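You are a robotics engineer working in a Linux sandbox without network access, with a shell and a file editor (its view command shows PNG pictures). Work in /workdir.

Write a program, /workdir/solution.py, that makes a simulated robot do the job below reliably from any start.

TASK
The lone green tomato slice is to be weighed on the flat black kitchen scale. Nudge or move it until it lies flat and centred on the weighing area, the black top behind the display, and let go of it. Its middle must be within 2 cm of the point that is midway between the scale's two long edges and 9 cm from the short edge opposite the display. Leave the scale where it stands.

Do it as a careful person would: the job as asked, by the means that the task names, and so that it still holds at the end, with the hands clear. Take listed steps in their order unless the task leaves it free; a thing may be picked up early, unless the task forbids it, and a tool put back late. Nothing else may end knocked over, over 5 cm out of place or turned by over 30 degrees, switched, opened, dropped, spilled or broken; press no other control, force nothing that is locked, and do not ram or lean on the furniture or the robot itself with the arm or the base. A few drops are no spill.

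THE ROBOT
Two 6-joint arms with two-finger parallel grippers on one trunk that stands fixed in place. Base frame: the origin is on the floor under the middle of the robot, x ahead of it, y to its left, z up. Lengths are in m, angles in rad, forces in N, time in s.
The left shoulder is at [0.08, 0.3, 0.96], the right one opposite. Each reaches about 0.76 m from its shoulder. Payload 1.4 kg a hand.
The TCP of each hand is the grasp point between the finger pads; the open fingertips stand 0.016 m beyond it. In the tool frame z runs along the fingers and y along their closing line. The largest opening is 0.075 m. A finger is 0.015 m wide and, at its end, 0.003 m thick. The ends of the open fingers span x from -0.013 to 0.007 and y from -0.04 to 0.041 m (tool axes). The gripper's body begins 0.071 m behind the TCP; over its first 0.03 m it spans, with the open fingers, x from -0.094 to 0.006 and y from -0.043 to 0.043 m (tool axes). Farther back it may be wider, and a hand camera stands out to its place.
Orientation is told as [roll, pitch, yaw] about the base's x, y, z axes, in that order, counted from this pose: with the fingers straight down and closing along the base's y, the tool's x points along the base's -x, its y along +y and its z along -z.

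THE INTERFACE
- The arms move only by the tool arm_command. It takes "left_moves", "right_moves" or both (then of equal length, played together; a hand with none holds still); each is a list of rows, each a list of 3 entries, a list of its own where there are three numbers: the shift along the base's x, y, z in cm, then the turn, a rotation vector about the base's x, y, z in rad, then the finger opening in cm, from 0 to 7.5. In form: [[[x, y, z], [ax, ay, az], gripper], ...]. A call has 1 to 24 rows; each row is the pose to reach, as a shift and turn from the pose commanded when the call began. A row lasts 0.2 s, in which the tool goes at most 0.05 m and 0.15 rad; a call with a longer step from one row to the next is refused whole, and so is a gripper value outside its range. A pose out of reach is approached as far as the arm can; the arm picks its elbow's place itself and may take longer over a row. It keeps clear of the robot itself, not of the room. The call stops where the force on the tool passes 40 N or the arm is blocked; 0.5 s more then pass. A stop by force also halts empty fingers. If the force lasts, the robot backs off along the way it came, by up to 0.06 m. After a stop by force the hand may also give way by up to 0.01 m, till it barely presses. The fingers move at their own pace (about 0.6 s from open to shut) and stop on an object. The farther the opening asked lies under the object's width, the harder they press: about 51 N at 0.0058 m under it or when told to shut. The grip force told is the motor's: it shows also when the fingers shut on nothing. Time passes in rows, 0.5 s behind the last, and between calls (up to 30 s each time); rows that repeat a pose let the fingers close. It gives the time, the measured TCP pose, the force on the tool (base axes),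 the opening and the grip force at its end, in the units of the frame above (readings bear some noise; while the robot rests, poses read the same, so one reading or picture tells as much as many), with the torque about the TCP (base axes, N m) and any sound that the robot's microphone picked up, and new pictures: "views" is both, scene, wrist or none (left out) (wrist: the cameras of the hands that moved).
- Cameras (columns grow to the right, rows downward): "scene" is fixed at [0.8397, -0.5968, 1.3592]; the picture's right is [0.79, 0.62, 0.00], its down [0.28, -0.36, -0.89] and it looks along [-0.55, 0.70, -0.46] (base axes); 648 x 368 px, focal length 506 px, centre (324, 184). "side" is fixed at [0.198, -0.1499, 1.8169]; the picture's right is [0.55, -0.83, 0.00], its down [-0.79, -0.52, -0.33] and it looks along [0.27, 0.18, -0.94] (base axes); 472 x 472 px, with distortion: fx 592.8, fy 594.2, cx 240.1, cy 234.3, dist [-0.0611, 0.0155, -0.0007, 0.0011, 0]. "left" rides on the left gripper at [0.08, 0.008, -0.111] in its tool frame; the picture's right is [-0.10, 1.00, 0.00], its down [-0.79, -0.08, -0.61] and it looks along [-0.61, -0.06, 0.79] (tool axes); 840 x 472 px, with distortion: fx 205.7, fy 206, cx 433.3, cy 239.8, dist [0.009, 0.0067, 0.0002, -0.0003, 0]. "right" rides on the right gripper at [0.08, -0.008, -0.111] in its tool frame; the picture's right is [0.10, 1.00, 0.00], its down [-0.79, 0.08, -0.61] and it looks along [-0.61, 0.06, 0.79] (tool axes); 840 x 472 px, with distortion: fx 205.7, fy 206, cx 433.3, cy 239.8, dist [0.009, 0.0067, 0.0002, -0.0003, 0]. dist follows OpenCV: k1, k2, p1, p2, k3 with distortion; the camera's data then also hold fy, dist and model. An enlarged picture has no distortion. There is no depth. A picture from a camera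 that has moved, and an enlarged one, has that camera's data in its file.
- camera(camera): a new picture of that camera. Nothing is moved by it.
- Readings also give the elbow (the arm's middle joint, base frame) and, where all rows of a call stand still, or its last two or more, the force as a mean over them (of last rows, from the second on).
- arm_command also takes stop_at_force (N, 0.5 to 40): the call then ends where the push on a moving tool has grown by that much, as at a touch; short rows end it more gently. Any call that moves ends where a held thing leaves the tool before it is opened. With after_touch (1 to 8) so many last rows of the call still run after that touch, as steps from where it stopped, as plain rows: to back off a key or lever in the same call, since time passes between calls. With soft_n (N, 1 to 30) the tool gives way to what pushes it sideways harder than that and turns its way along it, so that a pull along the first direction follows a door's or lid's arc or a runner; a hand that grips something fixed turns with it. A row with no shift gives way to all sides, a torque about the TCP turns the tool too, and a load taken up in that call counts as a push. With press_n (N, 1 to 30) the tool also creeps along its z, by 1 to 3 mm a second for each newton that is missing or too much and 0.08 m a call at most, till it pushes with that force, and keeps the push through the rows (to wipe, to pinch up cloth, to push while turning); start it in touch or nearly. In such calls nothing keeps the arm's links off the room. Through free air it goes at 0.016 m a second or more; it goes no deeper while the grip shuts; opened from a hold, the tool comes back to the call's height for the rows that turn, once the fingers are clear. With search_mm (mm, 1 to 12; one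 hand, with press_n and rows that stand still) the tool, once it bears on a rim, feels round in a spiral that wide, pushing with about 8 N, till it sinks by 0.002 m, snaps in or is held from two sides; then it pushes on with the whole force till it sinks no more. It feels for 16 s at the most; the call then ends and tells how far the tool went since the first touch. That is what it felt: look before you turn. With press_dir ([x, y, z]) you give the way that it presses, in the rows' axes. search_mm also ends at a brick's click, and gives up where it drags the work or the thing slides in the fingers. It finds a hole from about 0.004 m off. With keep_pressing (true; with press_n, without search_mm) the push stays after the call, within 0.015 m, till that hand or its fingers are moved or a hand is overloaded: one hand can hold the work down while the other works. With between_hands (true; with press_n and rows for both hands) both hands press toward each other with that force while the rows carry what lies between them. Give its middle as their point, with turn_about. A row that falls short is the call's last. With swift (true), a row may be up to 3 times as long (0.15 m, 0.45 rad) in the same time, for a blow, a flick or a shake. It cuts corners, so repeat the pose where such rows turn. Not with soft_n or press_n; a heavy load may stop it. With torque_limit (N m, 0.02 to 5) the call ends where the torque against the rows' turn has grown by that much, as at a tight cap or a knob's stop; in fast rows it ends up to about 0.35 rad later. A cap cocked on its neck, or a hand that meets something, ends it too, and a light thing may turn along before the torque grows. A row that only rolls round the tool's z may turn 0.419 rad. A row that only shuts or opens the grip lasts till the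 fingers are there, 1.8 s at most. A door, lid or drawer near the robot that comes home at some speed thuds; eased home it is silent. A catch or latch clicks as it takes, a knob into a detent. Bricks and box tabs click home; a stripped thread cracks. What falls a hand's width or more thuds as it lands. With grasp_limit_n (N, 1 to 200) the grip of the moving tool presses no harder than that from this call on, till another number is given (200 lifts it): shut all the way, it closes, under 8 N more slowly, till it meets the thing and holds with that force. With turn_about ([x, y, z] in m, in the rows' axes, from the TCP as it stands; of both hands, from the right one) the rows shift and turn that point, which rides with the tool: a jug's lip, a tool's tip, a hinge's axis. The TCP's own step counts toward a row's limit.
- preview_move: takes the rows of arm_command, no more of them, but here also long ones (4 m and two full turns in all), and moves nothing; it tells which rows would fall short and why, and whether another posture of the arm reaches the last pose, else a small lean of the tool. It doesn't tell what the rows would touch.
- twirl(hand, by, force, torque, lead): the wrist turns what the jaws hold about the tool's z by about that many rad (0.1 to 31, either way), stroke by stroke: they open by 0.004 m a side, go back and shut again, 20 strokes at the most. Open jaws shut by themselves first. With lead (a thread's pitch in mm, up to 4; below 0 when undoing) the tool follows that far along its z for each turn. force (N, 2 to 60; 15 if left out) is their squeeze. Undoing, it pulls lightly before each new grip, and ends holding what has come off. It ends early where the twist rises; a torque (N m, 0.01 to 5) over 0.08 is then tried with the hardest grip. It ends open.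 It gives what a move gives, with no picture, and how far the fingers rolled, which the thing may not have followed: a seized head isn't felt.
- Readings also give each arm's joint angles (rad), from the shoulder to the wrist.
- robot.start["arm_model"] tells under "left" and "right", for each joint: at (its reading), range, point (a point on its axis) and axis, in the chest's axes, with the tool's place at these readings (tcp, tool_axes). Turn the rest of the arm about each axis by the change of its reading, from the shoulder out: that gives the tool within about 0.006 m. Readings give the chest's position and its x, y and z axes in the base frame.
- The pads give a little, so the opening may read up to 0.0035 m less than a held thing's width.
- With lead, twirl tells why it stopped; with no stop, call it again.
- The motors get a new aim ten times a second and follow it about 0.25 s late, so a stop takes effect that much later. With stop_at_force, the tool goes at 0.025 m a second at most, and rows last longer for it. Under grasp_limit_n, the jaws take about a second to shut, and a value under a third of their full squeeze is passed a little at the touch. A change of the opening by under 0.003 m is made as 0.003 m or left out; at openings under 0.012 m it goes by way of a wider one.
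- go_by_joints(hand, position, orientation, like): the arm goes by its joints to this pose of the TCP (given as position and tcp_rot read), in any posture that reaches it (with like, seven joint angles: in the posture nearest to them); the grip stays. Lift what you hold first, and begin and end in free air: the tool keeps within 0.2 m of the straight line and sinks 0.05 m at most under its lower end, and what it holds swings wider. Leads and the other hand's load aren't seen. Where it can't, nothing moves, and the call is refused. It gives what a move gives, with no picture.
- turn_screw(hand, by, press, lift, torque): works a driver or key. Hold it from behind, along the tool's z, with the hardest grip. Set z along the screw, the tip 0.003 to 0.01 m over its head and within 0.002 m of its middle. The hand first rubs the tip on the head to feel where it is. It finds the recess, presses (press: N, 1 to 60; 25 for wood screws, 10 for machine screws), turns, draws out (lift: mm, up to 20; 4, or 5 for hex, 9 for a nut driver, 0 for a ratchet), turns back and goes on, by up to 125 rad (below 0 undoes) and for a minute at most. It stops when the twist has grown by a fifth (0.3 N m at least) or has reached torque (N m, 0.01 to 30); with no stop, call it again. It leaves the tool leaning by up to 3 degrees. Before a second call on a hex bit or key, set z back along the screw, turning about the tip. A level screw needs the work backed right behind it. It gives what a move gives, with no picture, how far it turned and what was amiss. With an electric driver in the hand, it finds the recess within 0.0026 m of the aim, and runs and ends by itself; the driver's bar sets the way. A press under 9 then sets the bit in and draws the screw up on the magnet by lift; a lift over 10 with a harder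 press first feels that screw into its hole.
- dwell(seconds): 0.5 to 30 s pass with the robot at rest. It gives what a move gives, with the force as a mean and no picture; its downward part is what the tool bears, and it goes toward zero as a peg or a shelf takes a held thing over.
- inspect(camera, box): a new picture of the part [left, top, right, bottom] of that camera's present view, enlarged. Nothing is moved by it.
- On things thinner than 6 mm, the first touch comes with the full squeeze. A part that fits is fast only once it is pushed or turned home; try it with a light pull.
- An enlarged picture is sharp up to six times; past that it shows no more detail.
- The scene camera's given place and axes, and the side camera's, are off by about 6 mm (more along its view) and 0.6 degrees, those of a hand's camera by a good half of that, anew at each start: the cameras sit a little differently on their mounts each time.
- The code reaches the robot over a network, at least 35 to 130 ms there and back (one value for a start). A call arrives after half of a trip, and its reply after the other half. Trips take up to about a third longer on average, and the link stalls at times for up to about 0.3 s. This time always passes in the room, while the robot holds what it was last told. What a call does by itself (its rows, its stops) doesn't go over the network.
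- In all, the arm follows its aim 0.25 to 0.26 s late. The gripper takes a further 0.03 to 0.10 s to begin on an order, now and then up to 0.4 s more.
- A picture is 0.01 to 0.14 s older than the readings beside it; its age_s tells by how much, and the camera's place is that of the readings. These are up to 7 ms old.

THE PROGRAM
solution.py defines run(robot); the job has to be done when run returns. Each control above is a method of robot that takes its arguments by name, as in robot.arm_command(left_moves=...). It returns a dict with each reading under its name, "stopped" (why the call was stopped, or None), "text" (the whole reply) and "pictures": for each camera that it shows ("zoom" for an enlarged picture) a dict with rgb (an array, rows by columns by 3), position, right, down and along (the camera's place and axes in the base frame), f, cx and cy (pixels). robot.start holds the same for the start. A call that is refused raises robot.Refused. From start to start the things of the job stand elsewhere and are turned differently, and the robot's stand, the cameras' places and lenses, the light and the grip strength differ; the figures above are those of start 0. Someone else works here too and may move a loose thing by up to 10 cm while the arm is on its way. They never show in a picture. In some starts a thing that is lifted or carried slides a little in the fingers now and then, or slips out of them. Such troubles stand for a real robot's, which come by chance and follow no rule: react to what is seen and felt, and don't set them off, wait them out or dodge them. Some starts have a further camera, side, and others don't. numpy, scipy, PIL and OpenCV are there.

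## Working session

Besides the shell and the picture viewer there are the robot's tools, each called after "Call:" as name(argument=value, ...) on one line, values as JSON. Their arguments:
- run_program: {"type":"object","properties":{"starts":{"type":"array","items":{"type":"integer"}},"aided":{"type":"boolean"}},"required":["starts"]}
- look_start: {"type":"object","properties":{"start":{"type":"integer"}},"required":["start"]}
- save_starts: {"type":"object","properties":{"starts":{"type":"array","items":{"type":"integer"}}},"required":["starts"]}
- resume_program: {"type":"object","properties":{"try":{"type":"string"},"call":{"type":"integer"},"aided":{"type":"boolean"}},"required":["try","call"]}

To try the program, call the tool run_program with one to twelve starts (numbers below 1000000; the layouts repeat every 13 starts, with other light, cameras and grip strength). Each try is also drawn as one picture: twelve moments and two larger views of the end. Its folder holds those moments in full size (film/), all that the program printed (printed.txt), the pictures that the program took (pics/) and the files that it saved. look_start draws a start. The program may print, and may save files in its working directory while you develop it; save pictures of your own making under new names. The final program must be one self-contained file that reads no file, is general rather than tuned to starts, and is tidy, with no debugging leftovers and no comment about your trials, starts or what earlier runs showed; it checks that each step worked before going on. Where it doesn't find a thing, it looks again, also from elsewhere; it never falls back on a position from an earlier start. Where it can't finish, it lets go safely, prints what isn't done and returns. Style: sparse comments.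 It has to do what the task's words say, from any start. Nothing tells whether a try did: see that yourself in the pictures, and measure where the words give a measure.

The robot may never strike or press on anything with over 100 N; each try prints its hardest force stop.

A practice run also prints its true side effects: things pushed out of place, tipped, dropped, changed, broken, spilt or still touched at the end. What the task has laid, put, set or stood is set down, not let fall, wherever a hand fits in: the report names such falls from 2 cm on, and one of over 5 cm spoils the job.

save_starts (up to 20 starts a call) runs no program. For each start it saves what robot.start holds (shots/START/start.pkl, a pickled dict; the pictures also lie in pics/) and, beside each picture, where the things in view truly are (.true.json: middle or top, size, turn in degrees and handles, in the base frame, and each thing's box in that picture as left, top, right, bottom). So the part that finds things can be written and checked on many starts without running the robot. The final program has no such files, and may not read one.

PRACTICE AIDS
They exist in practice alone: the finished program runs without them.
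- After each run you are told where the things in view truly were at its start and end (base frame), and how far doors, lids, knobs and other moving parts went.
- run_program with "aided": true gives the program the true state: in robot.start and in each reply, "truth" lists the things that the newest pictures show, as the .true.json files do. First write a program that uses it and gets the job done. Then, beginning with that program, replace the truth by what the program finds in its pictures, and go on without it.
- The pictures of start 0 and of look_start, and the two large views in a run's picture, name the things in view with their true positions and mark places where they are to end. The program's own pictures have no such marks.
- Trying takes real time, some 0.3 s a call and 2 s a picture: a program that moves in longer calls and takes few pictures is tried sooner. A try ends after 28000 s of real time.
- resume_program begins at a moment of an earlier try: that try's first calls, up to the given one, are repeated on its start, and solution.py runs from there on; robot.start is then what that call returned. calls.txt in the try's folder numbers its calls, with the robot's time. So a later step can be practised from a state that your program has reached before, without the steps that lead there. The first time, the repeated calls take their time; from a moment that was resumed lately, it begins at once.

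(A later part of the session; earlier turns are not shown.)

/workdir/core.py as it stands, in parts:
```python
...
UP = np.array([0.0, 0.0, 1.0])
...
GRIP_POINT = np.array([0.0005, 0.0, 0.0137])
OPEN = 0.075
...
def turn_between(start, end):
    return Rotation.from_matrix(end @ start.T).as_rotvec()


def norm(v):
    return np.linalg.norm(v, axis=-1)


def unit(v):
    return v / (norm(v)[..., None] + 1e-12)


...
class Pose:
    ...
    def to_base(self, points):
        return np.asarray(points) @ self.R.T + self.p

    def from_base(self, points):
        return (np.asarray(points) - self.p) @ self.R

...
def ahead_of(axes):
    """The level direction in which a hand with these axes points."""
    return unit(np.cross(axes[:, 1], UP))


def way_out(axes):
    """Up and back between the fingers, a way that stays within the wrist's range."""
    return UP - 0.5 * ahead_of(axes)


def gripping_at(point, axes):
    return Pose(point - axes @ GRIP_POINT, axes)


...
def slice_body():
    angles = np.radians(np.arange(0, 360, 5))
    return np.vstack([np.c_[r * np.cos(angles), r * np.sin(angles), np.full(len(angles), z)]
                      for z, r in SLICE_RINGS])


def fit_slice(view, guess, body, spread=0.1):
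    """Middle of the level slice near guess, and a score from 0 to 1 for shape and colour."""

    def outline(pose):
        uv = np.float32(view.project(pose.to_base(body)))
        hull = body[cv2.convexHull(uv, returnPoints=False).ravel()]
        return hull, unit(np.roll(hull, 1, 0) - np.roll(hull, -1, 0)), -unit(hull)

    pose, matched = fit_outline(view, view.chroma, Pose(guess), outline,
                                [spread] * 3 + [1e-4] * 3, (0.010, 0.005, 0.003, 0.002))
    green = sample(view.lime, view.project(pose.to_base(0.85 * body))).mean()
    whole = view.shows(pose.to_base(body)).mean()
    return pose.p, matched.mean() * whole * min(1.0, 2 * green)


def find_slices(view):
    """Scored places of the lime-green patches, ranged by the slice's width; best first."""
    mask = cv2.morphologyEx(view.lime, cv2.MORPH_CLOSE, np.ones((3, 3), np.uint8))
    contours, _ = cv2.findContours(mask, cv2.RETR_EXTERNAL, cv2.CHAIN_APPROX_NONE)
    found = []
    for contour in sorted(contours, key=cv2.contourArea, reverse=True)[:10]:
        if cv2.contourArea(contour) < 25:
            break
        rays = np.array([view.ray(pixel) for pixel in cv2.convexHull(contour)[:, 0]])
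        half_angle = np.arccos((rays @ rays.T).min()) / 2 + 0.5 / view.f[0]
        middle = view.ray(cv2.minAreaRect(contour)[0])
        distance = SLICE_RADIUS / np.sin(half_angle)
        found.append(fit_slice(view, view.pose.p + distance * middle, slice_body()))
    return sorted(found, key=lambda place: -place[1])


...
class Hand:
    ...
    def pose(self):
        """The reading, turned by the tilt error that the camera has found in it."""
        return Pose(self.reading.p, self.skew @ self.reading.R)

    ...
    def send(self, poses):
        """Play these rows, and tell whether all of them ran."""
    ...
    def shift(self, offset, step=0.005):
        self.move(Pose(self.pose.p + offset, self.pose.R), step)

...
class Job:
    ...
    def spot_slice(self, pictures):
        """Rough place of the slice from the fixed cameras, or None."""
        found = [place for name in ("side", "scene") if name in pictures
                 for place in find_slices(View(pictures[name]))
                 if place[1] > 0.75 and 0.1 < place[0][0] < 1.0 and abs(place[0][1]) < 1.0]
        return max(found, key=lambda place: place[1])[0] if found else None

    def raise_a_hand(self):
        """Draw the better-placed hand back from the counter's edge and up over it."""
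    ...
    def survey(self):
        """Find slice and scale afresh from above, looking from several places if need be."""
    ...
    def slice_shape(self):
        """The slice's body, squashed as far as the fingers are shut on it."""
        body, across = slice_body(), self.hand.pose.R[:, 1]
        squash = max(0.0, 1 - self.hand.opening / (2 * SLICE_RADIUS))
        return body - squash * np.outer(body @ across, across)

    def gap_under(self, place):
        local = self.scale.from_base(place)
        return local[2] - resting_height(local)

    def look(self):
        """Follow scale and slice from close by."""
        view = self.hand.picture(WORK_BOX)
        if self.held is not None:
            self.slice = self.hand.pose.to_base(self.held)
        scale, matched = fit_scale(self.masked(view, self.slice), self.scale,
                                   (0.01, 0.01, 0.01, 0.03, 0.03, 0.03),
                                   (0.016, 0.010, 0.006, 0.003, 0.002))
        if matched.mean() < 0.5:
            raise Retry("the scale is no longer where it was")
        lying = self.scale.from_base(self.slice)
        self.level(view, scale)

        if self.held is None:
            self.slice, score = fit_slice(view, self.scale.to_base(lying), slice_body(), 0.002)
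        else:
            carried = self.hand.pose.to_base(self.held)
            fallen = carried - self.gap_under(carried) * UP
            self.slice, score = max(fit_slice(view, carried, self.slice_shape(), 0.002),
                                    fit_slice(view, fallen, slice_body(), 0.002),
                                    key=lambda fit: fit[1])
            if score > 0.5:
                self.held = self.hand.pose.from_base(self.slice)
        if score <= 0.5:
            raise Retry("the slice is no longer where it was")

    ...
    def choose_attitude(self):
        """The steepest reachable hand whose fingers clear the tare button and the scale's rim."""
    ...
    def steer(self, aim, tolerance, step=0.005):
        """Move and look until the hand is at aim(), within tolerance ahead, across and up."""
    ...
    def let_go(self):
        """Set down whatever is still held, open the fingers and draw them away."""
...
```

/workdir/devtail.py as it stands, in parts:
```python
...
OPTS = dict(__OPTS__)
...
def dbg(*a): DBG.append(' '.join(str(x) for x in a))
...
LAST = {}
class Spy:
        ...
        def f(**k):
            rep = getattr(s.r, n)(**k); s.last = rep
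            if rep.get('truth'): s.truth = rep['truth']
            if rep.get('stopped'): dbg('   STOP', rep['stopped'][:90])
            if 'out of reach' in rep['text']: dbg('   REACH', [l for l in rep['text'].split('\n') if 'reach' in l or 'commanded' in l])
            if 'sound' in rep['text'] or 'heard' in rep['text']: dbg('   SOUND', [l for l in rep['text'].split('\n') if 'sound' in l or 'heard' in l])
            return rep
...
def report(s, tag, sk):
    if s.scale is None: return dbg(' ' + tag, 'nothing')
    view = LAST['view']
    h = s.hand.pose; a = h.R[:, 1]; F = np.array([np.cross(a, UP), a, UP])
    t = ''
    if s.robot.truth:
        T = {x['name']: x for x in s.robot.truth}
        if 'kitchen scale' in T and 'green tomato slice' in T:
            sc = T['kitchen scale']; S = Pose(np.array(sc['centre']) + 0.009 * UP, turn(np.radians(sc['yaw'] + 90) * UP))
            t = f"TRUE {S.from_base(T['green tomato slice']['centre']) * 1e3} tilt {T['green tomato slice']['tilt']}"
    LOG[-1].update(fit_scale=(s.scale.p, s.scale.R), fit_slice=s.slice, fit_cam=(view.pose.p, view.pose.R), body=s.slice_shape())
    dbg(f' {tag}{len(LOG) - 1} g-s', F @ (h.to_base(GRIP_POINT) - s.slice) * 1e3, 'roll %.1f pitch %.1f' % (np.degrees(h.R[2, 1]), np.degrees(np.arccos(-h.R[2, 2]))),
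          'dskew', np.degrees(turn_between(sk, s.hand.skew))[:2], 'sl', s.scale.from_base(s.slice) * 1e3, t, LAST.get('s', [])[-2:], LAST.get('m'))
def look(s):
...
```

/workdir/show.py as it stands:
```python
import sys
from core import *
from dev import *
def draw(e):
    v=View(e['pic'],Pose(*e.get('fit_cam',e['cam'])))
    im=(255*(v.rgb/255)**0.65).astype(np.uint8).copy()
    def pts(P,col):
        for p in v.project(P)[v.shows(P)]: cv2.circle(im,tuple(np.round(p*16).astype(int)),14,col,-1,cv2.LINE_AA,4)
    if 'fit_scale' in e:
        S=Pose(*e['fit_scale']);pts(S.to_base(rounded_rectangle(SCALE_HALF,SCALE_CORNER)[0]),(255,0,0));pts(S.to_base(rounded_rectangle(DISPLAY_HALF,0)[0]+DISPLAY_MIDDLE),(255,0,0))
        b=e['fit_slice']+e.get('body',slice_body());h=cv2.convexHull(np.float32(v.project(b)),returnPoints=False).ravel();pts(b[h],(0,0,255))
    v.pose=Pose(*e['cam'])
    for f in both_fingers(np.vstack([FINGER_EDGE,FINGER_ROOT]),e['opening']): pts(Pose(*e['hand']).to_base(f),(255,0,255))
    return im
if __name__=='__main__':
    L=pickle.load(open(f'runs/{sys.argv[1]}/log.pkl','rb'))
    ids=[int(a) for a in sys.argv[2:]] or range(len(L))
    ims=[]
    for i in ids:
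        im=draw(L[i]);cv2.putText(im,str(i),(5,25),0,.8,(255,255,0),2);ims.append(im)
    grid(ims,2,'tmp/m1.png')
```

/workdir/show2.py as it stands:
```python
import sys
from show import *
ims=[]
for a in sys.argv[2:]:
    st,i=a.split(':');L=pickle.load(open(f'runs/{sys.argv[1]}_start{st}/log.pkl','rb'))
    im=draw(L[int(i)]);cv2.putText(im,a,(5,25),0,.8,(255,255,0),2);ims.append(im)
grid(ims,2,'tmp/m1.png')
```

```bash
cd /workdir && grep -v "^  move" runs/016_start0/debug.txt | cut -c1-190 | head -40; for s in 5 7 9; do echo; grep -v "^  move" runs/016_start$s/debug.txt | cut -c1-190; done
```

```text
 far1 g-s [-191.7   -5.9  139.9] roll -0.7 pitch 33.1 dskew [-1.4  0.9] sl [30.3 31.1  5.5] TRUE [29.7 29.7  5. ] tilt 0 [1.0, 0.96] 104/104
 look2 g-s [-27.7   1.2  59. ] roll -0.1 pitch 34.9 dskew [-0.4  0.2] sl [30.5 31.3  5.4] TRUE [29.7 29.7  5. ] tilt 0 [0.84] 109/109
 look3 g-s [-12.9   1.9  23.9] roll 0.0 pitch 35.0 dskew [ 0.  -0.1] sl [30.7 31.5  5.4] TRUE [29.7 29.7  5. ] tilt 0 [0.89] 94/94
 look4 g-s [-13.    1.8  23.9] roll -0.1 pitch 35.0 dskew [-0. -0.] sl [30.9 31.5  5.3] TRUE [29.7 29.7  5. ] tilt 0 [0.89] 93/93
 look5 g-s [-12.2   0.7  23.6] roll -0.1 pitch 35.1 dskew [0.  0.1] sl [31.1 31.5  5.2] TRUE [29.7 29.7  5. ] tilt 0 [0.87] 93/93
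 look6 g-s [ 1.8 -0.8  5.2] roll 0.1 pitch 35.7 dskew [-0.1  0.2] sl [31.3 31.6  5.3] TRUE [29.7 29.7  5. ] tilt 0 [0.87] 77/77
 look7 g-s [ 1.4 -1.   1. ] roll 0.0 pitch 35.7 dskew [ 0.1 -0. ] sl [31.4 31.6  5.3] TRUE [29.7 29.7  5. ] tilt 0 [0.88] 66/66
   STOP stopped in row 2 (right hand): the held thing left the tool; the commanded pose is now the
 grip 0.061 0.0612 1.4
 look8 g-s [ 3.2 -0.2  5.9] roll -0.3 pitch 35.8 dskew [-0.  -0.1] sl [29.3 30.2  2.8] TRUE [22.6 29.7  5. ] tilt 0 [0.7, 0.87] 73/73
 look9 g-s [ 6.3  0.5 16.2] roll -0.3 pitch 35.6 dskew [ 0. -0.] sl [24.2 30.7  3.5] TRUE [19.1 30.4  5. ] tilt 0 [0.59, 0.76] 66/66
## Looking again: the slice has slipped.
 grip 0.075 0.0749 0.1
 far10 g-s [-182.8    3.5  146.1] roll 0.5 pitch 34.8 dskew [ 0.3 -0.2] sl [19.3 31.6  5.5] TRUE [19.1 30.4  5. ] tilt 0 [0.91, 0.91] 104/104
 look11 g-s [-29.3   0.6  52.8] roll -0.0 pitch 34.1 dskew [-0.2  0.1] sl [19.5 31.9  5.3] TRUE [19.1 30.4  5. ] tilt 0 [0.87] 123/123
 look12 g-s [-12.7   0.3  19.5] roll -0.1 pitch 34.5 dskew [-0. -0.] sl [19.8 32.   5.2] TRUE [19.1 30.4  5. ] tilt 0 [0.89] 96/96
 look13 g-s [1.6 0.9 2.7] roll 0.0 pitch 35.4 dskew [-0.  0.] sl [20.1 32.1  5.2] TRUE [19.1 30.4  5. ] tilt 0 [0.89] 81/81
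   STOP stopped in row 2 (right hand): the held thing left the tool; the commanded pose is now the
 grip 0.061 0.0605 2.3
 look14 g-s [2.8 0.6 2.4] roll -0.1 pitch 35.6 dskew [-0.  -0.1] sl [19.9 32.5  5. ] TRUE [17.7 31.8  6. ] tilt 0 [0.83, 0.76] 81/81
 look15 g-s [-0.6  0.1  4.8] roll -0.2 pitch 34.8 dskew [-0.1 -0.2] sl [21.5 32.7 10. ] TRUE [16.3 31.8 13. ] tilt 1 [0.82, 0.87] 72/72
 look16 g-s [-2.2  0.2  5.2] roll -0.1 pitch 34.6 dskew [0.  0.1] sl [20.5 32.4  7.2] TRUE [13.4 31.8 10. ] tilt 1 [0.74, 0.83] 85/85
 look17 g-s [-4.4 -0.4  6.8] roll 0.0 pitch 35.2 dskew [-0.  -0.1] sl [20.9 33.3 11. ] TRUE [11.3 32.5 16. ] tilt 0 [0.74, 0.79] 76/76
## Looking again: the slice has slipped.
 grip 0.075 0.0749 0.0
 far18 g-s [-176.     1.8  159. ] roll 0.4 pitch 34.9 dskew [0.3 0.2] sl [11.1 34.6  5.5] TRUE [10.6 33.2  5. ] tilt 0 [0.91, 0.89] 103/104
 look19 g-s [-27.6  -2.3  61.5] roll -0.0 pitch 35.4 dskew [-0.1  0. ] sl [11.2 34.4  5.3] TRUE [10.6 33.2  5. ] tilt 0 [0.88] 132/132
 look20 g-s [-12.   -1.1  23. ] roll -0.2 pitch 35.3 dskew [ 0.  -0.1] sl [11.4 34.5  5.2] TRUE [10.6 33.2  5. ] tilt 0 [0.89] 112/112
 look21 g-s [1.4 0.3 3.8] roll 0.1 pitch 35.5 dskew [-0.1  0. ] sl [11.7 34.6  5.2] TRUE [10.6 33.2  5. ] tilt 0 [0.89] 86/86
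   STOP stopped in row 2 (right hand): the held thing left the tool; the commanded pose is now the
 grip 0.061 0.0583 35.4
 look22 g-s [8.3 0.2 6.1] roll -0.0 pitch 36.8 dskew [-0.   0.1] sl [11.1 34.8  4.7] TRUE [ 7.1 33.9  6. ] tilt 0 [0.83, 0.68] 87/87
 look23 g-s [ 9.3  0.5 18.8] roll 0.0 pitch 37.0 dskew [-0.  -0.1] sl [10.1 34.7  4.5] TRUE [ 7.1 33.9  5. ] tilt 0 [0.39, 0.83] 76/76
## Looking again: the slice has slipped.
 grip 0.075 0.0749 0.0
 far24 g-s [-183.4    1.5  151.8] roll 0.2 pitch 35.8 dskew [ 0.3 -0.1] sl [ 7.6 34.8  5.5] TRUE [ 7.1 33.9  5. ] tilt 0 [0.93, 0.93] 104/104
 look25 g-s [-30.1   0.3  53.2] roll 0.0 pitch 34.2 dskew [-0.1  0.1] sl [ 7.8 35.   5.3] TRUE [ 7.1 33.9  5. ] tilt 0 [0.87] 131/131
 look26 g-s [-11.9  -0.6  19.8] roll -0.2 pitch 34.6 dskew [-0.1 -0. ] sl [ 8.1 35.2  5.2] TRUE [ 7.1 33.9  5. ] tilt 0 [0.89] 109/109
 look27 g-s [0.7 0.8 1.3] roll 0.1 pitch 35.4 dskew [-0. -0.] sl [ 8.3 35.2  5.2] TRUE [ 7.1 33.9  5. ] tilt 0 [0.88] 91/91
   STOP stopped in row 2 (right hand): the held thing left the tool; the commanded pose is now the

 far1 g-s [-191.3    0.9  144.4] roll -3.2 pitch 35.7 dskew [-3.5  0.6] sl [ 56.1 -27.7   5.5] TRUE [ 55.2 -26.9   5. ] tilt 0 [0.89, 1.0] 39/100
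 look2 g-s [-27.3  -9.1  59.8] roll -0.5 pitch 38.2 dskew [-0.3  0. ] sl [ 56.3 -27.7   5.1] TRUE [ 55.2 -26.9   5. ] tilt 0 [0.79] 90/90
 look3 g-s [-12.3  -2.7  25.4] roll 0.0 pitch 38.0 dskew [ 0.1 -0. ] sl [ 56.9 -27.8   5.1] TRUE [ 55.2 -26.9   5. ] tilt 0 [0.84] 63/63
 look4 g-s [-11.2   0.4  23.7] roll 0.1 pitch 38.2 dskew [ 0. -0.] sl [ 57.  -28.    5.1] TRUE [ 55.2 -26.9   5. ] tilt 0 [0.89] 56/56
 look5 g-s [-2.3  0.2  0.5] roll 0.0 pitch 37.7 dskew [0. 0.] sl [ 57.6 -28.2   4.9] TRUE [ 55.2 -26.9   5. ] tilt 0 [0.89] 36/36
   STOP stopped in row 2 (left hand): the held thing left the tool; the commanded pose is now the 
 grip 0.061 0.0599 1.4
 look6 g-s [-0.4  0.6  0. ] roll -0.1 pitch 38.1 dskew [0.1 0.1] sl [ 57.5 -28.6   5.3] TRUE [ 55.9 -27.6   6. ] tilt 0 [0.91, 0.64] 40/40
 look7 g-s [-0.6  0.7 -0. ] roll -0.1 pitch 37.5 dskew [-0.1 -0. ] sl [ 56.9 -28.3  12.6] TRUE [ 55.2 -26.9  13. ] tilt 1 [0.91, 0.72] 43/43
 look8 g-s [-0.2  0.7 -0.1] roll -0.1 pitch 36.6 dskew [0.3 0.4] sl [21.   5.1 10.2] TRUE [20.5  4.9 10. ] tilt 0 [0.91, 0.7] 80/80
 look9 g-s [ 0.7  0.3 -0. ] roll -0.2 pitch 38.1 dskew [-0.1  0.1] sl [19.8  1.5 16.3] TRUE [19.1 -0.7 16. ] tilt 2 [0.76, 0.51] 78/78
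 look10 g-s [ 0.5  0.3 -0.5] roll -0.2 pitch 38.5 dskew [-0.1 -0.2] sl [19.2  0.5  6.3] TRUE [17.7 -2.1  6. ] tilt 0 [0.93, 0.62] 75/78
 grip 0.075 0.0748 0.1
 far11 g-s [-189.1    8.7  149.3] roll 0.4 pitch 35.1 dskew [ 0.  -0.4] sl [18.  -3.   5.5] TRUE [18.4 -2.8  5. ] tilt 0 [0.96, 0.96] 130/130
## Done: the slice lies 0.4 cm from the middle of the weighing area.

 far1 g-s [-191.5    8.6  160.4] roll 2.5 pitch 38.6 dskew [ 3.4 -1.6] sl [ 9.1 40.2  5.5] TRUE [ 8.5 39.6  5. ] tilt 0 [0.04, 0.97] 63/105
 look2 g-s [-28.2  -3.6  55.3] roll 0.0 pitch 45.3 dskew [-0.2  0.3] sl [ 8.9 40.8  5.7] TRUE [ 8.5 39.6  5. ] tilt 0 [0.92] 102/102
 look3 g-s [-12.8  -1.5  19.4] roll -0.2 pitch 45.7 dskew [-0.  0.] sl [ 8.8 40.9  5.7] TRUE [ 8.5 39.6  5. ] tilt 0 [0.95] 82/82
 look4 g-s [ 1.7 -0.2  1.5] roll -0.2 pitch 46.2 dskew [-0.1 -0.2] sl [ 8.6 40.3  5.2] TRUE [ 8.5 39.6  5. ] tilt 0 [0.93] 48/48
   STOP stopped in row 1 (right hand): the held thing left the tool; the commanded pose is now the
 grip 0.061 0.0611 1.1
 look5 g-s [2.6 0.2 1.9] roll 0.2 pitch 46.4 dskew [0.1 0.1] sl [ 8.4 41.4  5.7] TRUE [ 9.2 40.3  6. ] tilt 0 [0.89, 0.79] 51/51
 look6 g-s [2.6 0.3 2. ] roll 0.2 pitch 45.9 dskew [-0.  0.] sl [ 7.1 42.1 13.7] TRUE [ 7.8 40.3 13. ] tilt 0 [0.95, 0.33] 55/55
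 look7 g-s [2.7 0.3 2. ] roll -0.3 pitch 45.7 dskew [ 0.1 -0.3] sl [16.7  1.5 10.3] TRUE [17.7  0.7 10. ] tilt 1 [0.97, 0.86] 92/93
 look8 g-s [3.2 0.5 1.9] roll -0.2 pitch 46.3 dskew [-0.1 -0. ] sl [20.4 -0.8  7.3] TRUE [21.2 -1.4  7. ] tilt 0 [0.97, 0.83] 81/87
 grip 0.075 0.0749 0.1
 far9 g-s [-183.7    4.7  156.1] roll 0.4 pitch 35.5 dskew [0.3 0.1] sl [22.8 -2.1  5.5] TRUE [21.9 -2.1  5. ] tilt 0 [0.05, 0.99] 68/104
## Done: the slice lies 0.4 cm from the middle of the weighing area.

 far1 g-s [-178.7  -17.3  131.1] roll -2.9 pitch 33.6 dskew [-3.4  0.4] sl [45.4 -7.3  5.5] TRUE [43.8 -7.1  5. ] tilt 0 [1.0, 0.87] 96/96
 look2 g-s [-27.4   1.6  59.4] roll 0.0 pitch 44.1 dskew [-0.   0.1] sl [45.1 -7.3  5.4] TRUE [43.8 -7.1  5. ] tilt 0 [0.83] 92/92
 look3 g-s [-11.7   1.   21.2] roll -0.0 pitch 43.5 dskew [-0.2  0.1] sl [45.6 -6.7  5.6] TRUE [43.8 -7.1  5. ] tilt 0 [0.89] 73/73
 look4 g-s [2.2 0.2 5.8] roll -0.0 pitch 44.9 dskew [-0. -0.] sl [45.7 -6.7  5.5] TRUE [43.8 -7.1  5. ] tilt 0 [0.91] 51/51
 look5 g-s [ 1.1 -0.3  0.6] roll -0.3 pitch 44.4 dskew [ 0.  -0.1] sl [46.1 -6.   5.6] TRUE [43.8 -7.1  5. ] tilt 0 [0.93] 50/50
   STOP stopped in row 2 (right hand): the held thing left the tool; the commanded pose is now the
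 grip 0.061 0.0609 2.2
 look6 g-s [-1.  -0.4  0.9] roll -0.3 pitch 44.0 dskew [-0.1  0. ] sl [45.7 -6.4  7.6] TRUE [42.4 -7.1  8. ] tilt 0 [0.84, 0.84] 58/58
 look7 g-s [-3.5 -1.6  2.1] roll -0.3 pitch 43.6 dskew [ 0.  -0.1] sl [47.2 -5.9 12.9] TRUE [41.  -5.7 14. ] tilt 1 [0.86, 0.88] 60/60
 look8 g-s [-3.9 -2.3  1.8] roll -0.1 pitch 42.6 dskew [0.1 0.1] sl [17.9  2.5  7.1] TRUE [11.3  1.4  8. ] tilt 0 [0.72, 0.82] 91/91
 look9 g-s [-2.5 -0.8  1.1] roll 0.1 pitch 43.3 dskew [-0.1 -0. ] sl [16.3 -1.1 10.9] TRUE [12.  -0.7 11. ] tilt 1 [0.72, 0.66] 91/91
 look10 g-s [-1.4  0.3  0.4] roll 0.2 pitch 44.3 dskew [ 0.1 -0. ] sl [17.5 -2.8 11.6] TRUE [14.8 -2.1 11. ] tilt 2 [0.7, 0.61] 86/86
 look11 g-s [-0.8 -0.   0.6] roll -0.1 pitch 44.6 dskew [ 0.1 -0.1] sl [19.2 -2.5  5.6] TRUE [16.3 -2.1  6. ] tilt 0 [0.83, 0.82] 83/84
 grip 0.075 0.075 0.0
 far12 g-s [-186.6    6.3  157.2] roll -0.0 pitch 35.8 dskew [ 0. -0.] sl [17.6 -2.4  5.5] TRUE [16.3 -2.1  5. ] tilt 0 [0.03, 0.92] 65/104
## Done: the slice lies 0.3 cm from the middle of the weighing area.
```

```bash
cd /workdir && python show2.py 016 0:7 0:8 0:13 0:14 0:16 0:17; grep -n "grip 0.061" runs/016_start0/debug.txt; sed -n 10,32p runs/016_start0/calls.txt | cut -c1-200
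```

```text
18: grip 0.061 0.0612 1.4
34: grip 0.061 0.0605 2.3
55: grip 0.061 0.0583 35.4
71: grip 0.061 0.0612 0.9
89: grip 0.061 0.0608 0.7
106: grip 0.061 0.0612 2.4
10 18.4 s arm_command
11 18.5 s inspect
12 20.0 s arm_command
13 20.1 s inspect
14 22.8 s arm_command
15 22.9 s inspect
16 24.6 s arm_command
17 24.7 s inspect
18 26.2 s arm_command
19 27.4 s arm_command
20 28.6 s arm_command
21 28.7 s inspect
22 30.8 s arm_command
23 30.9 s inspect
24 32.8 s arm_command
25 34.1 s arm_command
26 35.3 s arm_command
27 38.1 s arm_command
28 41.5 s arm_command
29 41.7 s inspect
30 46.2 s arm_command
31 46.3 s inspect
32 49.0 s arm_command
```

View /workdir/tmp/m1.png

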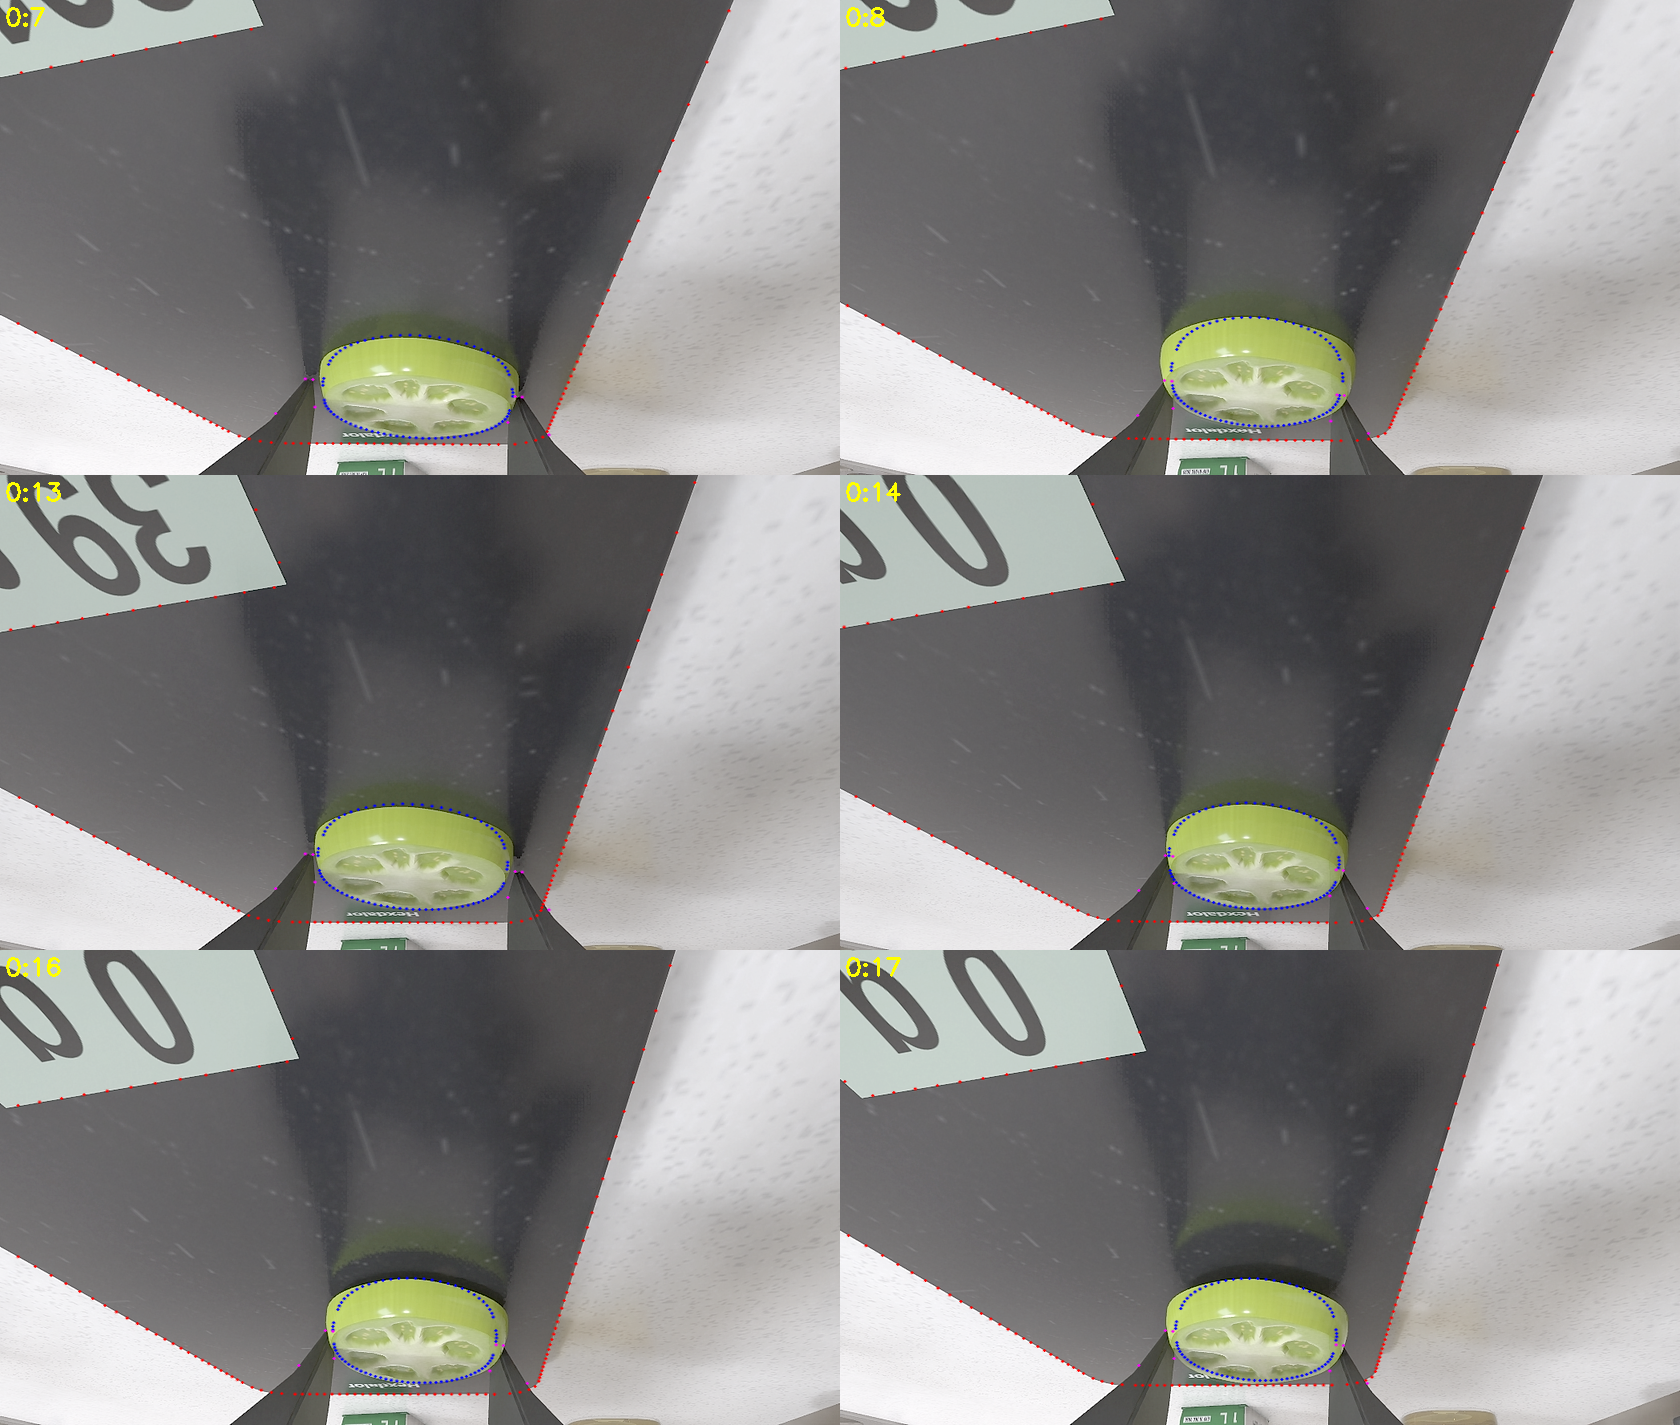

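```bash
cd /workdir && python - <<'E'
s=open('core.py').read()
def rep(a,b,cnt=1):
    global s
    assert s.count(a)>=1,a
    s=s.replace(a,b)
def between(a,b,new):
    global s
    i=s.index(a);j=s.index(b,i);s=s[:i]+new+s[j:]
rep("(0.010, 0.005, 0.003, 0.002))\n    green","(0.010, 0.006, 0.004))\n    green")
rep('''def find_slices(view):''','''def follow_slice(view, guess, body):
    """Like fit_slice, but keeps the range, which a low view of an uneven slice tells badly."""
    place, score = fit_slice(view, guess, body, 0.002)
    eye = view.pose.p
    return eye + norm(guess - eye) * unit(place - eye), score


def find_slices(view):''')
rep("fit_slice(view, self.scale.to_base(lying), slice_body(), 0.002)","follow_slice(view, self.scale.to_base(lying), slice_body())")
rep("fit_slice(view, carried, self.slice_shape(), 0.002)","follow_slice(view, carried, self.slice_shape())")
rep("fit_slice(view, fallen, slice_body(), 0.002)","follow_slice(view, fallen, slice_body())")
open('core.py','w').write(s)
s=open('devtail.py').read()
rep('''t = f"TRUE {S.from_base(T['green tomato slice']['centre']) * 1e3} tilt {T['green tomato slice']['tilt']}"''',
'''LAST['true'] = S.from_base(T['green tomato slice']['centre'])
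            t = f"TRUE {LAST['true'] * 1e3} g-T {F @ (h.to_base(GRIP_POINT) - s.scale.to_base(LAST['true'])) * 1e3} tilt {T['green tomato slice']['tilt']}"''')
rep("'dskew', np.degrees(turn_between(sk, s.hand.skew))[:2], ","")
open('devtail.py','w').write(s)
E
cat > build.sh <<'E'
#!/bin/bash
# usage: build.sh [opts] [hookfile]  -> instrumented solution.py ;  build.sh final -> plain
if [ "$1" = final ]; then cp core.py solution.py; else (cat core.py; sed -e "s/__OPTS__/$1/" -e "/^#HOOK/r ${2:-/dev/null}" devtail.py) > solution.py; fi
python -c "import ast;ast.parse(open('solution.py').read())"
E
cat > hook1.py <<'E'
def truelook(s):
    try: look(s)
    except Retry: pass
    s.slice = s.scale.to_base(LAST['true'] + 0.0003 * UP)
    if s.held is not None: s.held = s.hand.pose.from_base(s.slice)
def gT(s):
    h = s.hand.pose; a = h.R[:, 1]; F = np.array([np.cross(a, UP), a, UP])
    return F @ (h.to_base(GRIP_POINT) - s.slice) * 1e3
def do(s):
    s.slice = s.spot_slice(s.robot.start["pictures"]); s.raise_a_hand(); s.survey()
    axes, _ = s.choose_attitude()
    s.steer(lambda: gripping_at(s.slice + 0.06 * way_out(axes), axes), (0.02, 0.02, 0.02), 0.012)
    Job.look = truelook
    for off, steps in OPTS['cases']:
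        try:
            s.steer(lambda: gripping_at(s.slice + 0.024 * way_out(axes), axes), (0.006, 0.002, 0.009))
            s.steer(lambda: gripping_at(s.slice + 0.001 * UP + off * 1e-3 * ahead_of(axes), axes), (0.002, 0.004, 0.002), 0.004)
            a = gT(s); f = []
            for w in steps:
                s.hand.grip = w * 1e-3; s.hand.send(3 * [s.hand.command]); f.append((round(s.hand.opening * 1e3, 1), s.robot.last[s.hand.side + '_gripper_force']))
            s.hand.send(3 * [s.hand.command]); f.append((round(s.hand.opening * 1e3, 1), s.robot.last[s.hand.side + '_gripper_force']))
            s.held = s.hand.pose.from_base(s.slice); s.look(); b = gT(s)
            s.hand.shift(0.011 * UP, 0.004); s.look(); c = gT(s)
            s.hand.shift(0.015 * axes[:, 1], 0.007); s.hand.shift(-0.015 * axes[:, 1], 0.007); s.look(); d = gT(s)
            dbg('CASE', off, steps, a, b, c, d, f)
            gap = s.gap_under(s.slice); s.held = None
            if gap > 0.002: s.hand.shift(-gap * UP, 0.004)
            s.hand.grip = OPEN; s.hand.send(3 * [s.hand.command]); s.hand.shift(0.024 * way_out(axes)); s.look()
        except Retry as e: dbg('CASE', off, e)
    s.let_go()
Job.do = do
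E
./build.sh "cases=[(-6,[61]),(-3,[61]),(0,[61]),(3,[61]),(-3,[70,67,64,61]),(0,[70,67,64,61]),(3,[70,67,64,61]),(0,[64]),(0,[59])]" hook1.py
```

```text
(no output)
```

Call:
run_program(starts=[0,9], aided=true)

```text
start 0: the program ran to its end; ended at 211 s after 175 calls; force stops 0; side effects: none; picture: runs/017_start0/film.png
truly, at the start (base frame, m): green tomato slice middle [0.566, -0.001, 0.933], turned 173.0 degrees; kitchen scale pan top [0.579, -0.03, 0.928], turned -45.0 degrees; kitchen scale tare button middle [0.544, -0.143, 0.929], slid to -0.0 (shut 0.0, open 0.002); sunflower oil bottle middle [0.636, 0.255, 1.046], turned -45.0 degrees; kitchen scale middle [0.566, -0.043, 0.919], turned -45.0 degrees; lid middle [0.636, 0.255, 1.177], turned -45.0 degrees; measuring jug middle [0.779, -0.256, 0.982], turned -15.0 degrees; cupboard door middle [0.489, -0.165, 0.515], turned to 0.0 degrees (shut 0.0, open 94.0); buttermilk carton middle [0.771, 0.106, 1.026], turned -35.0 degrees
truly, at the end (base frame, m): green tomato slice middle [0.541, -0.032, 0.934], turned 173.0 degrees; kitchen scale pan top [0.579, -0.03, 0.928], turned -45.0 degrees; kitchen scale middle [0.566, -0.043, 0.919], turned -45.0 degrees; kitchen scale tare button middle [0.544, -0.143, 0.929], slid to -0.0 (shut 0.0, open 0.002); sunflower oil bottle middle [0.636, 0.255, 1.046], turned -45.0 degrees; buttermilk carton middle [0.771, 0.106, 1.026], turned -35.0 degrees; lid middle [0.771, 0.106, 1.141], turned -35.0 degrees; measuring jug middle [0.779, -0.256, 0.982], turned -15.0 degrees; lid middle [0.636, 0.255, 1.177], turned -45.0 degrees
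truly, parts that move: kitchen scale tare button slides from 0 (shut) to 2 (open) mm: -0 at the start, -0 to -0 on the way, -0 at the end; cupboard door turns from 0 (shut) to 94 (open) degrees: 0 at the start, 0 to 0 on the way, 0 at the end

start 9: the program ran to its end; ended at 202 s after 178 calls; force stops 0; side effects: none; picture: runs/017_start9/film.png
truly, at the start (base frame, m): green tomato slice middle [0.646, -0.061, 0.933], turned -159.0 degrees; kitchen scale pan top [0.623, -0.074, 0.928], turned -45.0 degrees; kitchen scale tare button middle [0.588, -0.187, 0.929], slid to -0.0 (shut 0.0, open 0.002); sunflower oil bottle middle [0.636, 0.255, 1.046], turned -45.0 degrees; kitchen scale middle [0.61, -0.087, 0.919], turned -45.0 degrees; lid middle [0.636, 0.255, 1.177], turned -45.0 degrees; cupboard door middle [0.489, -0.165, 0.515], turned to 0.0 degrees (shut 0.0, open 94.0); measuring jug middle [0.822, -0.299, 0.982], turned -15.0 degrees; buttermilk carton middle [0.771, 0.106, 1.026], turned -35.0 degrees
truly, at the end (base frame, m): green tomato slice middle [0.629, -0.065, 0.933], turned -147.0 degrees; kitchen scale pan top [0.623, -0.074, 0.928], turned -45.0 degrees; kitchen scale middle [0.61, -0.087, 0.919], turned -45.0 degrees; kitchen scale tare button middle [0.588, -0.187, 0.929], slid to -0.0 (shut 0.0, open 0.002); buttermilk carton middle [0.771, 0.106, 1.026], turned -35.0 degrees; sunflower oil bottle middle [0.636, 0.255, 1.046], turned -45.0 degrees; lid middle [0.771, 0.106, 1.141], turned -35.0 degrees; measuring jug middle [0.822, -0.299, 0.982], turned -15.0 degrees; lid middle [0.636, 0.255, 1.177], turned -45.0 degrees
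truly, parts that move: kitchen scale tare button slides from 0 (shut) to 2 (open) mm: -0 at the start, -0 to -0 on the way, -0 at the end; cupboard door turns from 0 (shut) to 94 (open) degrees: 0 at the start, 0 to 0 on the way, 0 at the end
```

```bash
cd /workdir && for s in 0 9; do echo == $s; grep CASE runs/017_start$s/debug.txt; done
```

```text
== 0
CASE -6 [61] [-5.6 -0.7  0.9] [-5.8  2.9 -0.3] [-5.8  2.4 -0.3] [-5.6  2.7  0.4] [(60.1, 2.4), (60.1, 2.6)]
CASE -3 [61] [-4.2 -0.7  1. ] [-4.1  2.1 -0.2] [-4.3  2.1  0.3] [-4.8  2.6 -0.1] [(61.9, 1.0), (60.8, 2.6)]
CASE 0 [61] [2.  0.1 1.1] [ 1.6  2.8 -0.2] [1.9 2.3 0.1] [ 1.8  2.6 -0.2] [(61.2, 2.6), (61.2, 2.3)]
CASE 3 [61] [ 3.8 -0.1  1.3] [10.7  2.   1.2] [12.   1.8 13. ] [12.7  5.  12.4] [(61.6, 1.9), (61.2, 1.7)]
CASE -3 [70, 67, 64, 61] [-4.2 -1.2 -0. ] [-4.   1.6 -0.1] [-3.5  2.1  0.5] [-4.   1.8  0.4] [(69.8, 0.0), (67.0, 0.2), (62.3, 1.9), (54.4, 14.7), (60.8, 2.0)]
CASE 0 [70, 67, 64, 61] [ 1.4 -0.8  0.8] [0.6 1.8 0.1] [0.5 2.  0.7] [0.4 1.5 0.9] [(69.8, 0.1), (67.0, 0.2), (62.6, 1.1), (60.1, 1.4), (60.1, 1.9)]
CASE 3 [70, 67, 64, 61] [ 3.2 -0.1  0. ] [ 3.2  2.3 -0.1] [2.5 1.9 0.1] [ 2.3  2.2 -0.8] [(69.8, 0.1), (67.0, 0.1), (63.0, 1.0), (60.5, 1.7), (60.5, 1.8)]
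CASE 0 [64] [ 1.1 -0.1  2.8] [1.3 2.2 2.7] [1.2 1.7 2.9] [1.5 1.6 3.1] [(62.3, 1.2), (62.3, 0.6)]
CASE 0 [59] [ 0.8 -0.5  0.1] [10.9  1.9  4.3] [11.7  1.9  6. ] [18.  -1.7 10.1] [(60.1, 1.1), (58.7, 0.0)]
== 9
CASE -6 [61] [-4.8  1.   1.1] [-4.7  0.7  0. ] [-4.4  1.5  0.3] [-4.8  1.2  0.8] [(60.0, 1.6), (60.0, 2.4)]
CASE -3 [61] [-2.7  0.8  1.8] [-2.9  0.6  0.2] [-2.7  0.8  0.5] [-2.   0.9  1. ] [(59.7, 2.4), (59.7, 1.9)]
CASE 0 [61] [-0.1 -0.   1.4] [-0.1  1.4  0.2] [0.1 1.3 1. ] [0.4 1.2 0.7] [(60.9, 1.8), (60.9, 1.6)]
CASE 3 [61] [4.2 1.4 1.1] [3.3 1.2 0.4] [3.6 1.2 0.7] [4.  1.1 0.6] [(59.1, 2.0), (59.1, 1.9)]
CASE -3 [70, 67, 64, 61] [-2.4 -0.   1. ] [-0.4  0.  -0.1] [-0.2  1.1  0.6] [-0.4  0.1  0.1] [(69.9, 0.1), (67.2, 0.3), (62.4, 1.3), (59.7, 2.1), (59.7, 2.1)]
CASE 0 [70, 67, 64, 61] [ 0.6 -1.4  2.7] [1.5 0.9 2.3] [2.3 1.1 2.8] [2.3 1.1 2.7] [(69.9, 0.0), (66.9, 0.0), (63.9, 0.6), (59.4, 2.0), (59.4, 2.1)]
CASE 3 [70, 67, 64, 61] [2.3 0.2 2.8] [3.  0.4 1.6] [3.1 0.8 1.5] [3.1 0.7 2. ] [(69.9, 0.1), (66.9, 0.1), (63.0, 1.0), (60.3, 2.1), (60.3, 1.5)]
CASE 0 [64] [ 1.3 -0.3  1. ] [1.3 0.6 0.3] [1.3 0.2 0.8] [1.2 0.1 0.3] [(63.3, 1.5), (63.3, 1.6)]
CASE 0 [59] [-0.  -1.   0.9] [-4.2  1.6  0.3] [-4.3  1.3  1.1] [-4.   1.3  0.7] [(57.9, 3.8), (59.1, 1.8)]
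```

```bash
cd /workdir && ./build.sh "cases=[(-10,[63]),(-8,[63]),(-5,[63]),(-3,[63]),(-3,[63]),(0,[63]),(3,[63]),(-3,[65]),(-3,[63])]" hook1.py
```

```text
(no output)
```

Call:
run_program(starts=[13,3,11,5], aided=true)

```text
start 13: the program ran to its end; ended at 189 s after 167 calls; force stops 0; side effects: none; picture: runs/018_start13/film.png
truly, at the start (base frame, m): green tomato slice middle [0.566, -0.001, 0.933], turned 173.0 degrees; kitchen scale pan top [0.579, -0.03, 0.928], turned -45.0 degrees; kitchen scale tare button middle [0.544, -0.143, 0.929], slid to -0.0 (shut 0.0, open 0.002); sunflower oil bottle middle [0.636, 0.255, 1.046], turned -45.0 degrees; kitchen scale middle [0.566, -0.043, 0.919], turned -45.0 degrees; lid middle [0.636, 0.255, 1.177], turned -45.0 degrees; measuring jug middle [0.779, -0.256, 0.982], turned -15.0 degrees; cupboard door middle [0.489, -0.165, 0.515], turned to 0.0 degrees (shut 0.0, open 94.0); buttermilk carton middle [0.771, 0.106, 1.026], turned -35.0 degrees
truly, at the end (base frame, m): green tomato slice middle [0.579, -0.011, 0.933], turned 174.0 degrees; kitchen scale pan top [0.579, -0.03, 0.928], turned -45.0 degrees; kitchen scale middle [0.566, -0.043, 0.919], turned -45.0 degrees; kitchen scale tare button middle [0.545, -0.143, 0.929], slid to -0.0 (shut 0.0, open 0.002); buttermilk carton middle [0.771, 0.106, 1.026], turned -35.0 degrees; sunflower oil bottle middle [0.636, 0.255, 1.046], turned -45.0 degrees; lid middle [0.771, 0.106, 1.141], turned -35.0 degrees; lid middle [0.636, 0.255, 1.177], turned -45.0 degrees; measuring jug middle [0.779, -0.256, 0.982], turned -15.0 degrees; cupboard door middle [0.489, -0.165, 0.515], turned to 0.0 degrees (shut 0.0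, open 94.0)
truly, parts that move: kitchen scale tare button slides from 0 (shut) to 2 (open) mm: -0 at the start, -0 to -0 on the way, -0 at the end; cupboard door turns from 0 (shut) to 94 (open) degrees: 0 at the start, 0 to 0 on the way, 0 at the end

start 3: the program ran to its end; ended at 180 s after 154 calls; force stops 0; side effects: none; picture: runs/018_start3/film.png
truly, at the start (base frame, m): green tomato slice middle [0.565, -0.105, 0.933], turned 87.0 degrees; kitchen scale pan top [0.545, -0.067, 0.928], turned -45.0 degrees; kitchen scale tare button middle [0.511, -0.18, 0.929], slid to -0.0 (shut 0.0, open 0.002); kitchen scale middle [0.532, -0.08, 0.919], turned -45.0 degrees; sunflower oil bottle middle [0.707, 0.113, 1.046], turned -45.0 degrees; measuring jug middle [0.745, -0.292, 0.982], turned -15.0 degrees; cupboard door middle [0.559, -0.306, 0.515], turned to 0.0 degrees (shut 0.0, open 94.0)
truly, at the end (base frame, m): green tomato slice middle [0.545, -0.093, 0.933], turned 89.0 degrees; kitchen scale pan top [0.545, -0.067, 0.928], turned -45.0 degrees; kitchen scale middle [0.532, -0.08, 0.919], turned -45.0 degrees; kitchen scale tare button middle [0.511, -0.18, 0.929], slid to -0.0 (shut 0.0, open 0.002); measuring jug middle [0.745, -0.292, 0.982], turned -15.0 degrees; sunflower oil bottle middle [0.707, 0.113, 1.046], turned -45.0 degrees; lid middle [0.707, 0.113, 1.177], turned -45.0 degrees; buttermilk carton middle [0.841, -0.035, 1.026], turned -35.0 degrees; lid middle [0.841, -0.035, 1.141], turned -35.0 degrees
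truly, parts that move: kitchen scale tare button slides from 0 (shut) to 2 (open) mm: -0 at the start, -0 to -0 on the way, -0 at the end; cupboard door turns from 0 (shut) to 94 (open) degrees: 0 at the start, 0 to 0 on the way, 0 at the end

start 11: the program ran to its end; ended at 176 s after 157 calls; force stops 0; side effects: none; picture: runs/018_start11/film.png
truly, at the start (base frame, m): green tomato slice middle [0.472, -0.129, 0.933], turned -97.0 degrees; kitchen scale pan top [0.511, -0.097, 0.928], turned -45.0 degrees; kitchen scale tare button middle [0.477, -0.209, 0.929], slid to -0.0 (shut 0.0, open 0.002); kitchen scale middle [0.499, -0.11, 0.919], turned -45.0 degrees; measuring jug middle [0.71, -0.322, 0.982], turned -15.0 degrees; sunflower oil bottle middle [0.707, 0.184, 1.046], turned -45.0 degrees; cupboard door middle [0.559, -0.236, 0.515], turned to 0.0 degrees (shut 0.0, open 94.0); lid middle [0.707, 0.184, 1.177], turned -45.0 degrees
truly, at the end (base frame, m): green tomato slice middle [0.471, -0.136, 0.933], turned -100.0 degrees; kitchen scale pan top [0.511, -0.097, 0.928], turned -45.0 degrees; kitchen scale tare button middle [0.477, -0.209, 0.929], slid to -0.0 (shut 0.0, open 0.002); kitchen scale middle [0.498, -0.109, 0.919], turned -45.0 degrees; measuring jug middle [0.71, -0.322, 0.982], turned -15.0 degrees; sunflower oil bottle middle [0.707, 0.184, 1.046], turned -45.0 degrees; lid middle [0.707, 0.184, 1.177], turned -45.0 degrees; buttermilk carton middle [0.841, 0.035, 1.026], turned -35.0 degrees
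truly, parts that move: kitchen scale tare button slides from 0 (shut) to 2 (open) mm: -0 at the start, -0 to -0 on the way, -0 at the end; cupboard door turns from 0 (shut) to 94 (open) degrees: 0 at the start, 0 to 0 on the way, 0 at the end

start 5: the program ran to its end; ended at 182 s after 153 calls; force stops 0; side effects: none; picture: runs/018_start5/film.png
truly, at the start (base frame, m): green tomato slice middle [0.58, 0.021, 0.933], turned 1.0 degrees; kitchen scale pan top [0.535, 0.014, 0.928], turned -45.0 degrees; kitchen scale tare button middle [0.5, -0.098, 0.929], slid to -0.0 (shut 0.0, open 0.002); kitchen scale middle [0.522, 0.001, 0.919], turned -45.0 degrees; measuring jug middle [0.735, -0.211, 0.982], turned -15.0 degrees; sunflower oil bottle middle [0.707, 0.184, 1.046], turned -45.0 degrees; cupboard door middle [0.559, -0.236, 0.515], turned to 0.0 degrees (shut 0.0, open 94.0); lid middle [0.707, 0.184, 1.177], turned -45.0 degrees
truly, at the end (base frame, m): green tomato slice middle [0.598, 0.041, 0.933], turned -2.0 degrees; kitchen scale pan top [0.535, 0.014, 0.928], turned -45.0 degrees; kitchen scale middle [0.522, 0.001, 0.919], turned -45.0 degrees; kitchen scale tare button middle [0.5, -0.098, 0.929], slid to -0.0 (shut 0.0, open 0.002); sunflower oil bottle middle [0.707, 0.184, 1.046], turned -45.0 degrees; lid middle [0.707, 0.184, 1.177], turned -45.0 degrees; buttermilk carton middle [0.841, 0.035, 1.026], turned -35.0 degrees; measuring jug middle [0.735, -0.211, 0.982], turned -15.0 degrees; cupboard door middle [0.559, -0.236, 0.515], turned to 0.0 degrees (shut 0.0, open 94.0)
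truly, parts that move: kitchen scale tare button slides from 0 (shut) to 2 (open) mm: -0 at the start, -0 to -0 on the way, -0 at the end; cupboard door turns from 0 (shut) to 94 (open) degrees: 0 at the start, 0 to 0 on the way, 0 at the end
```

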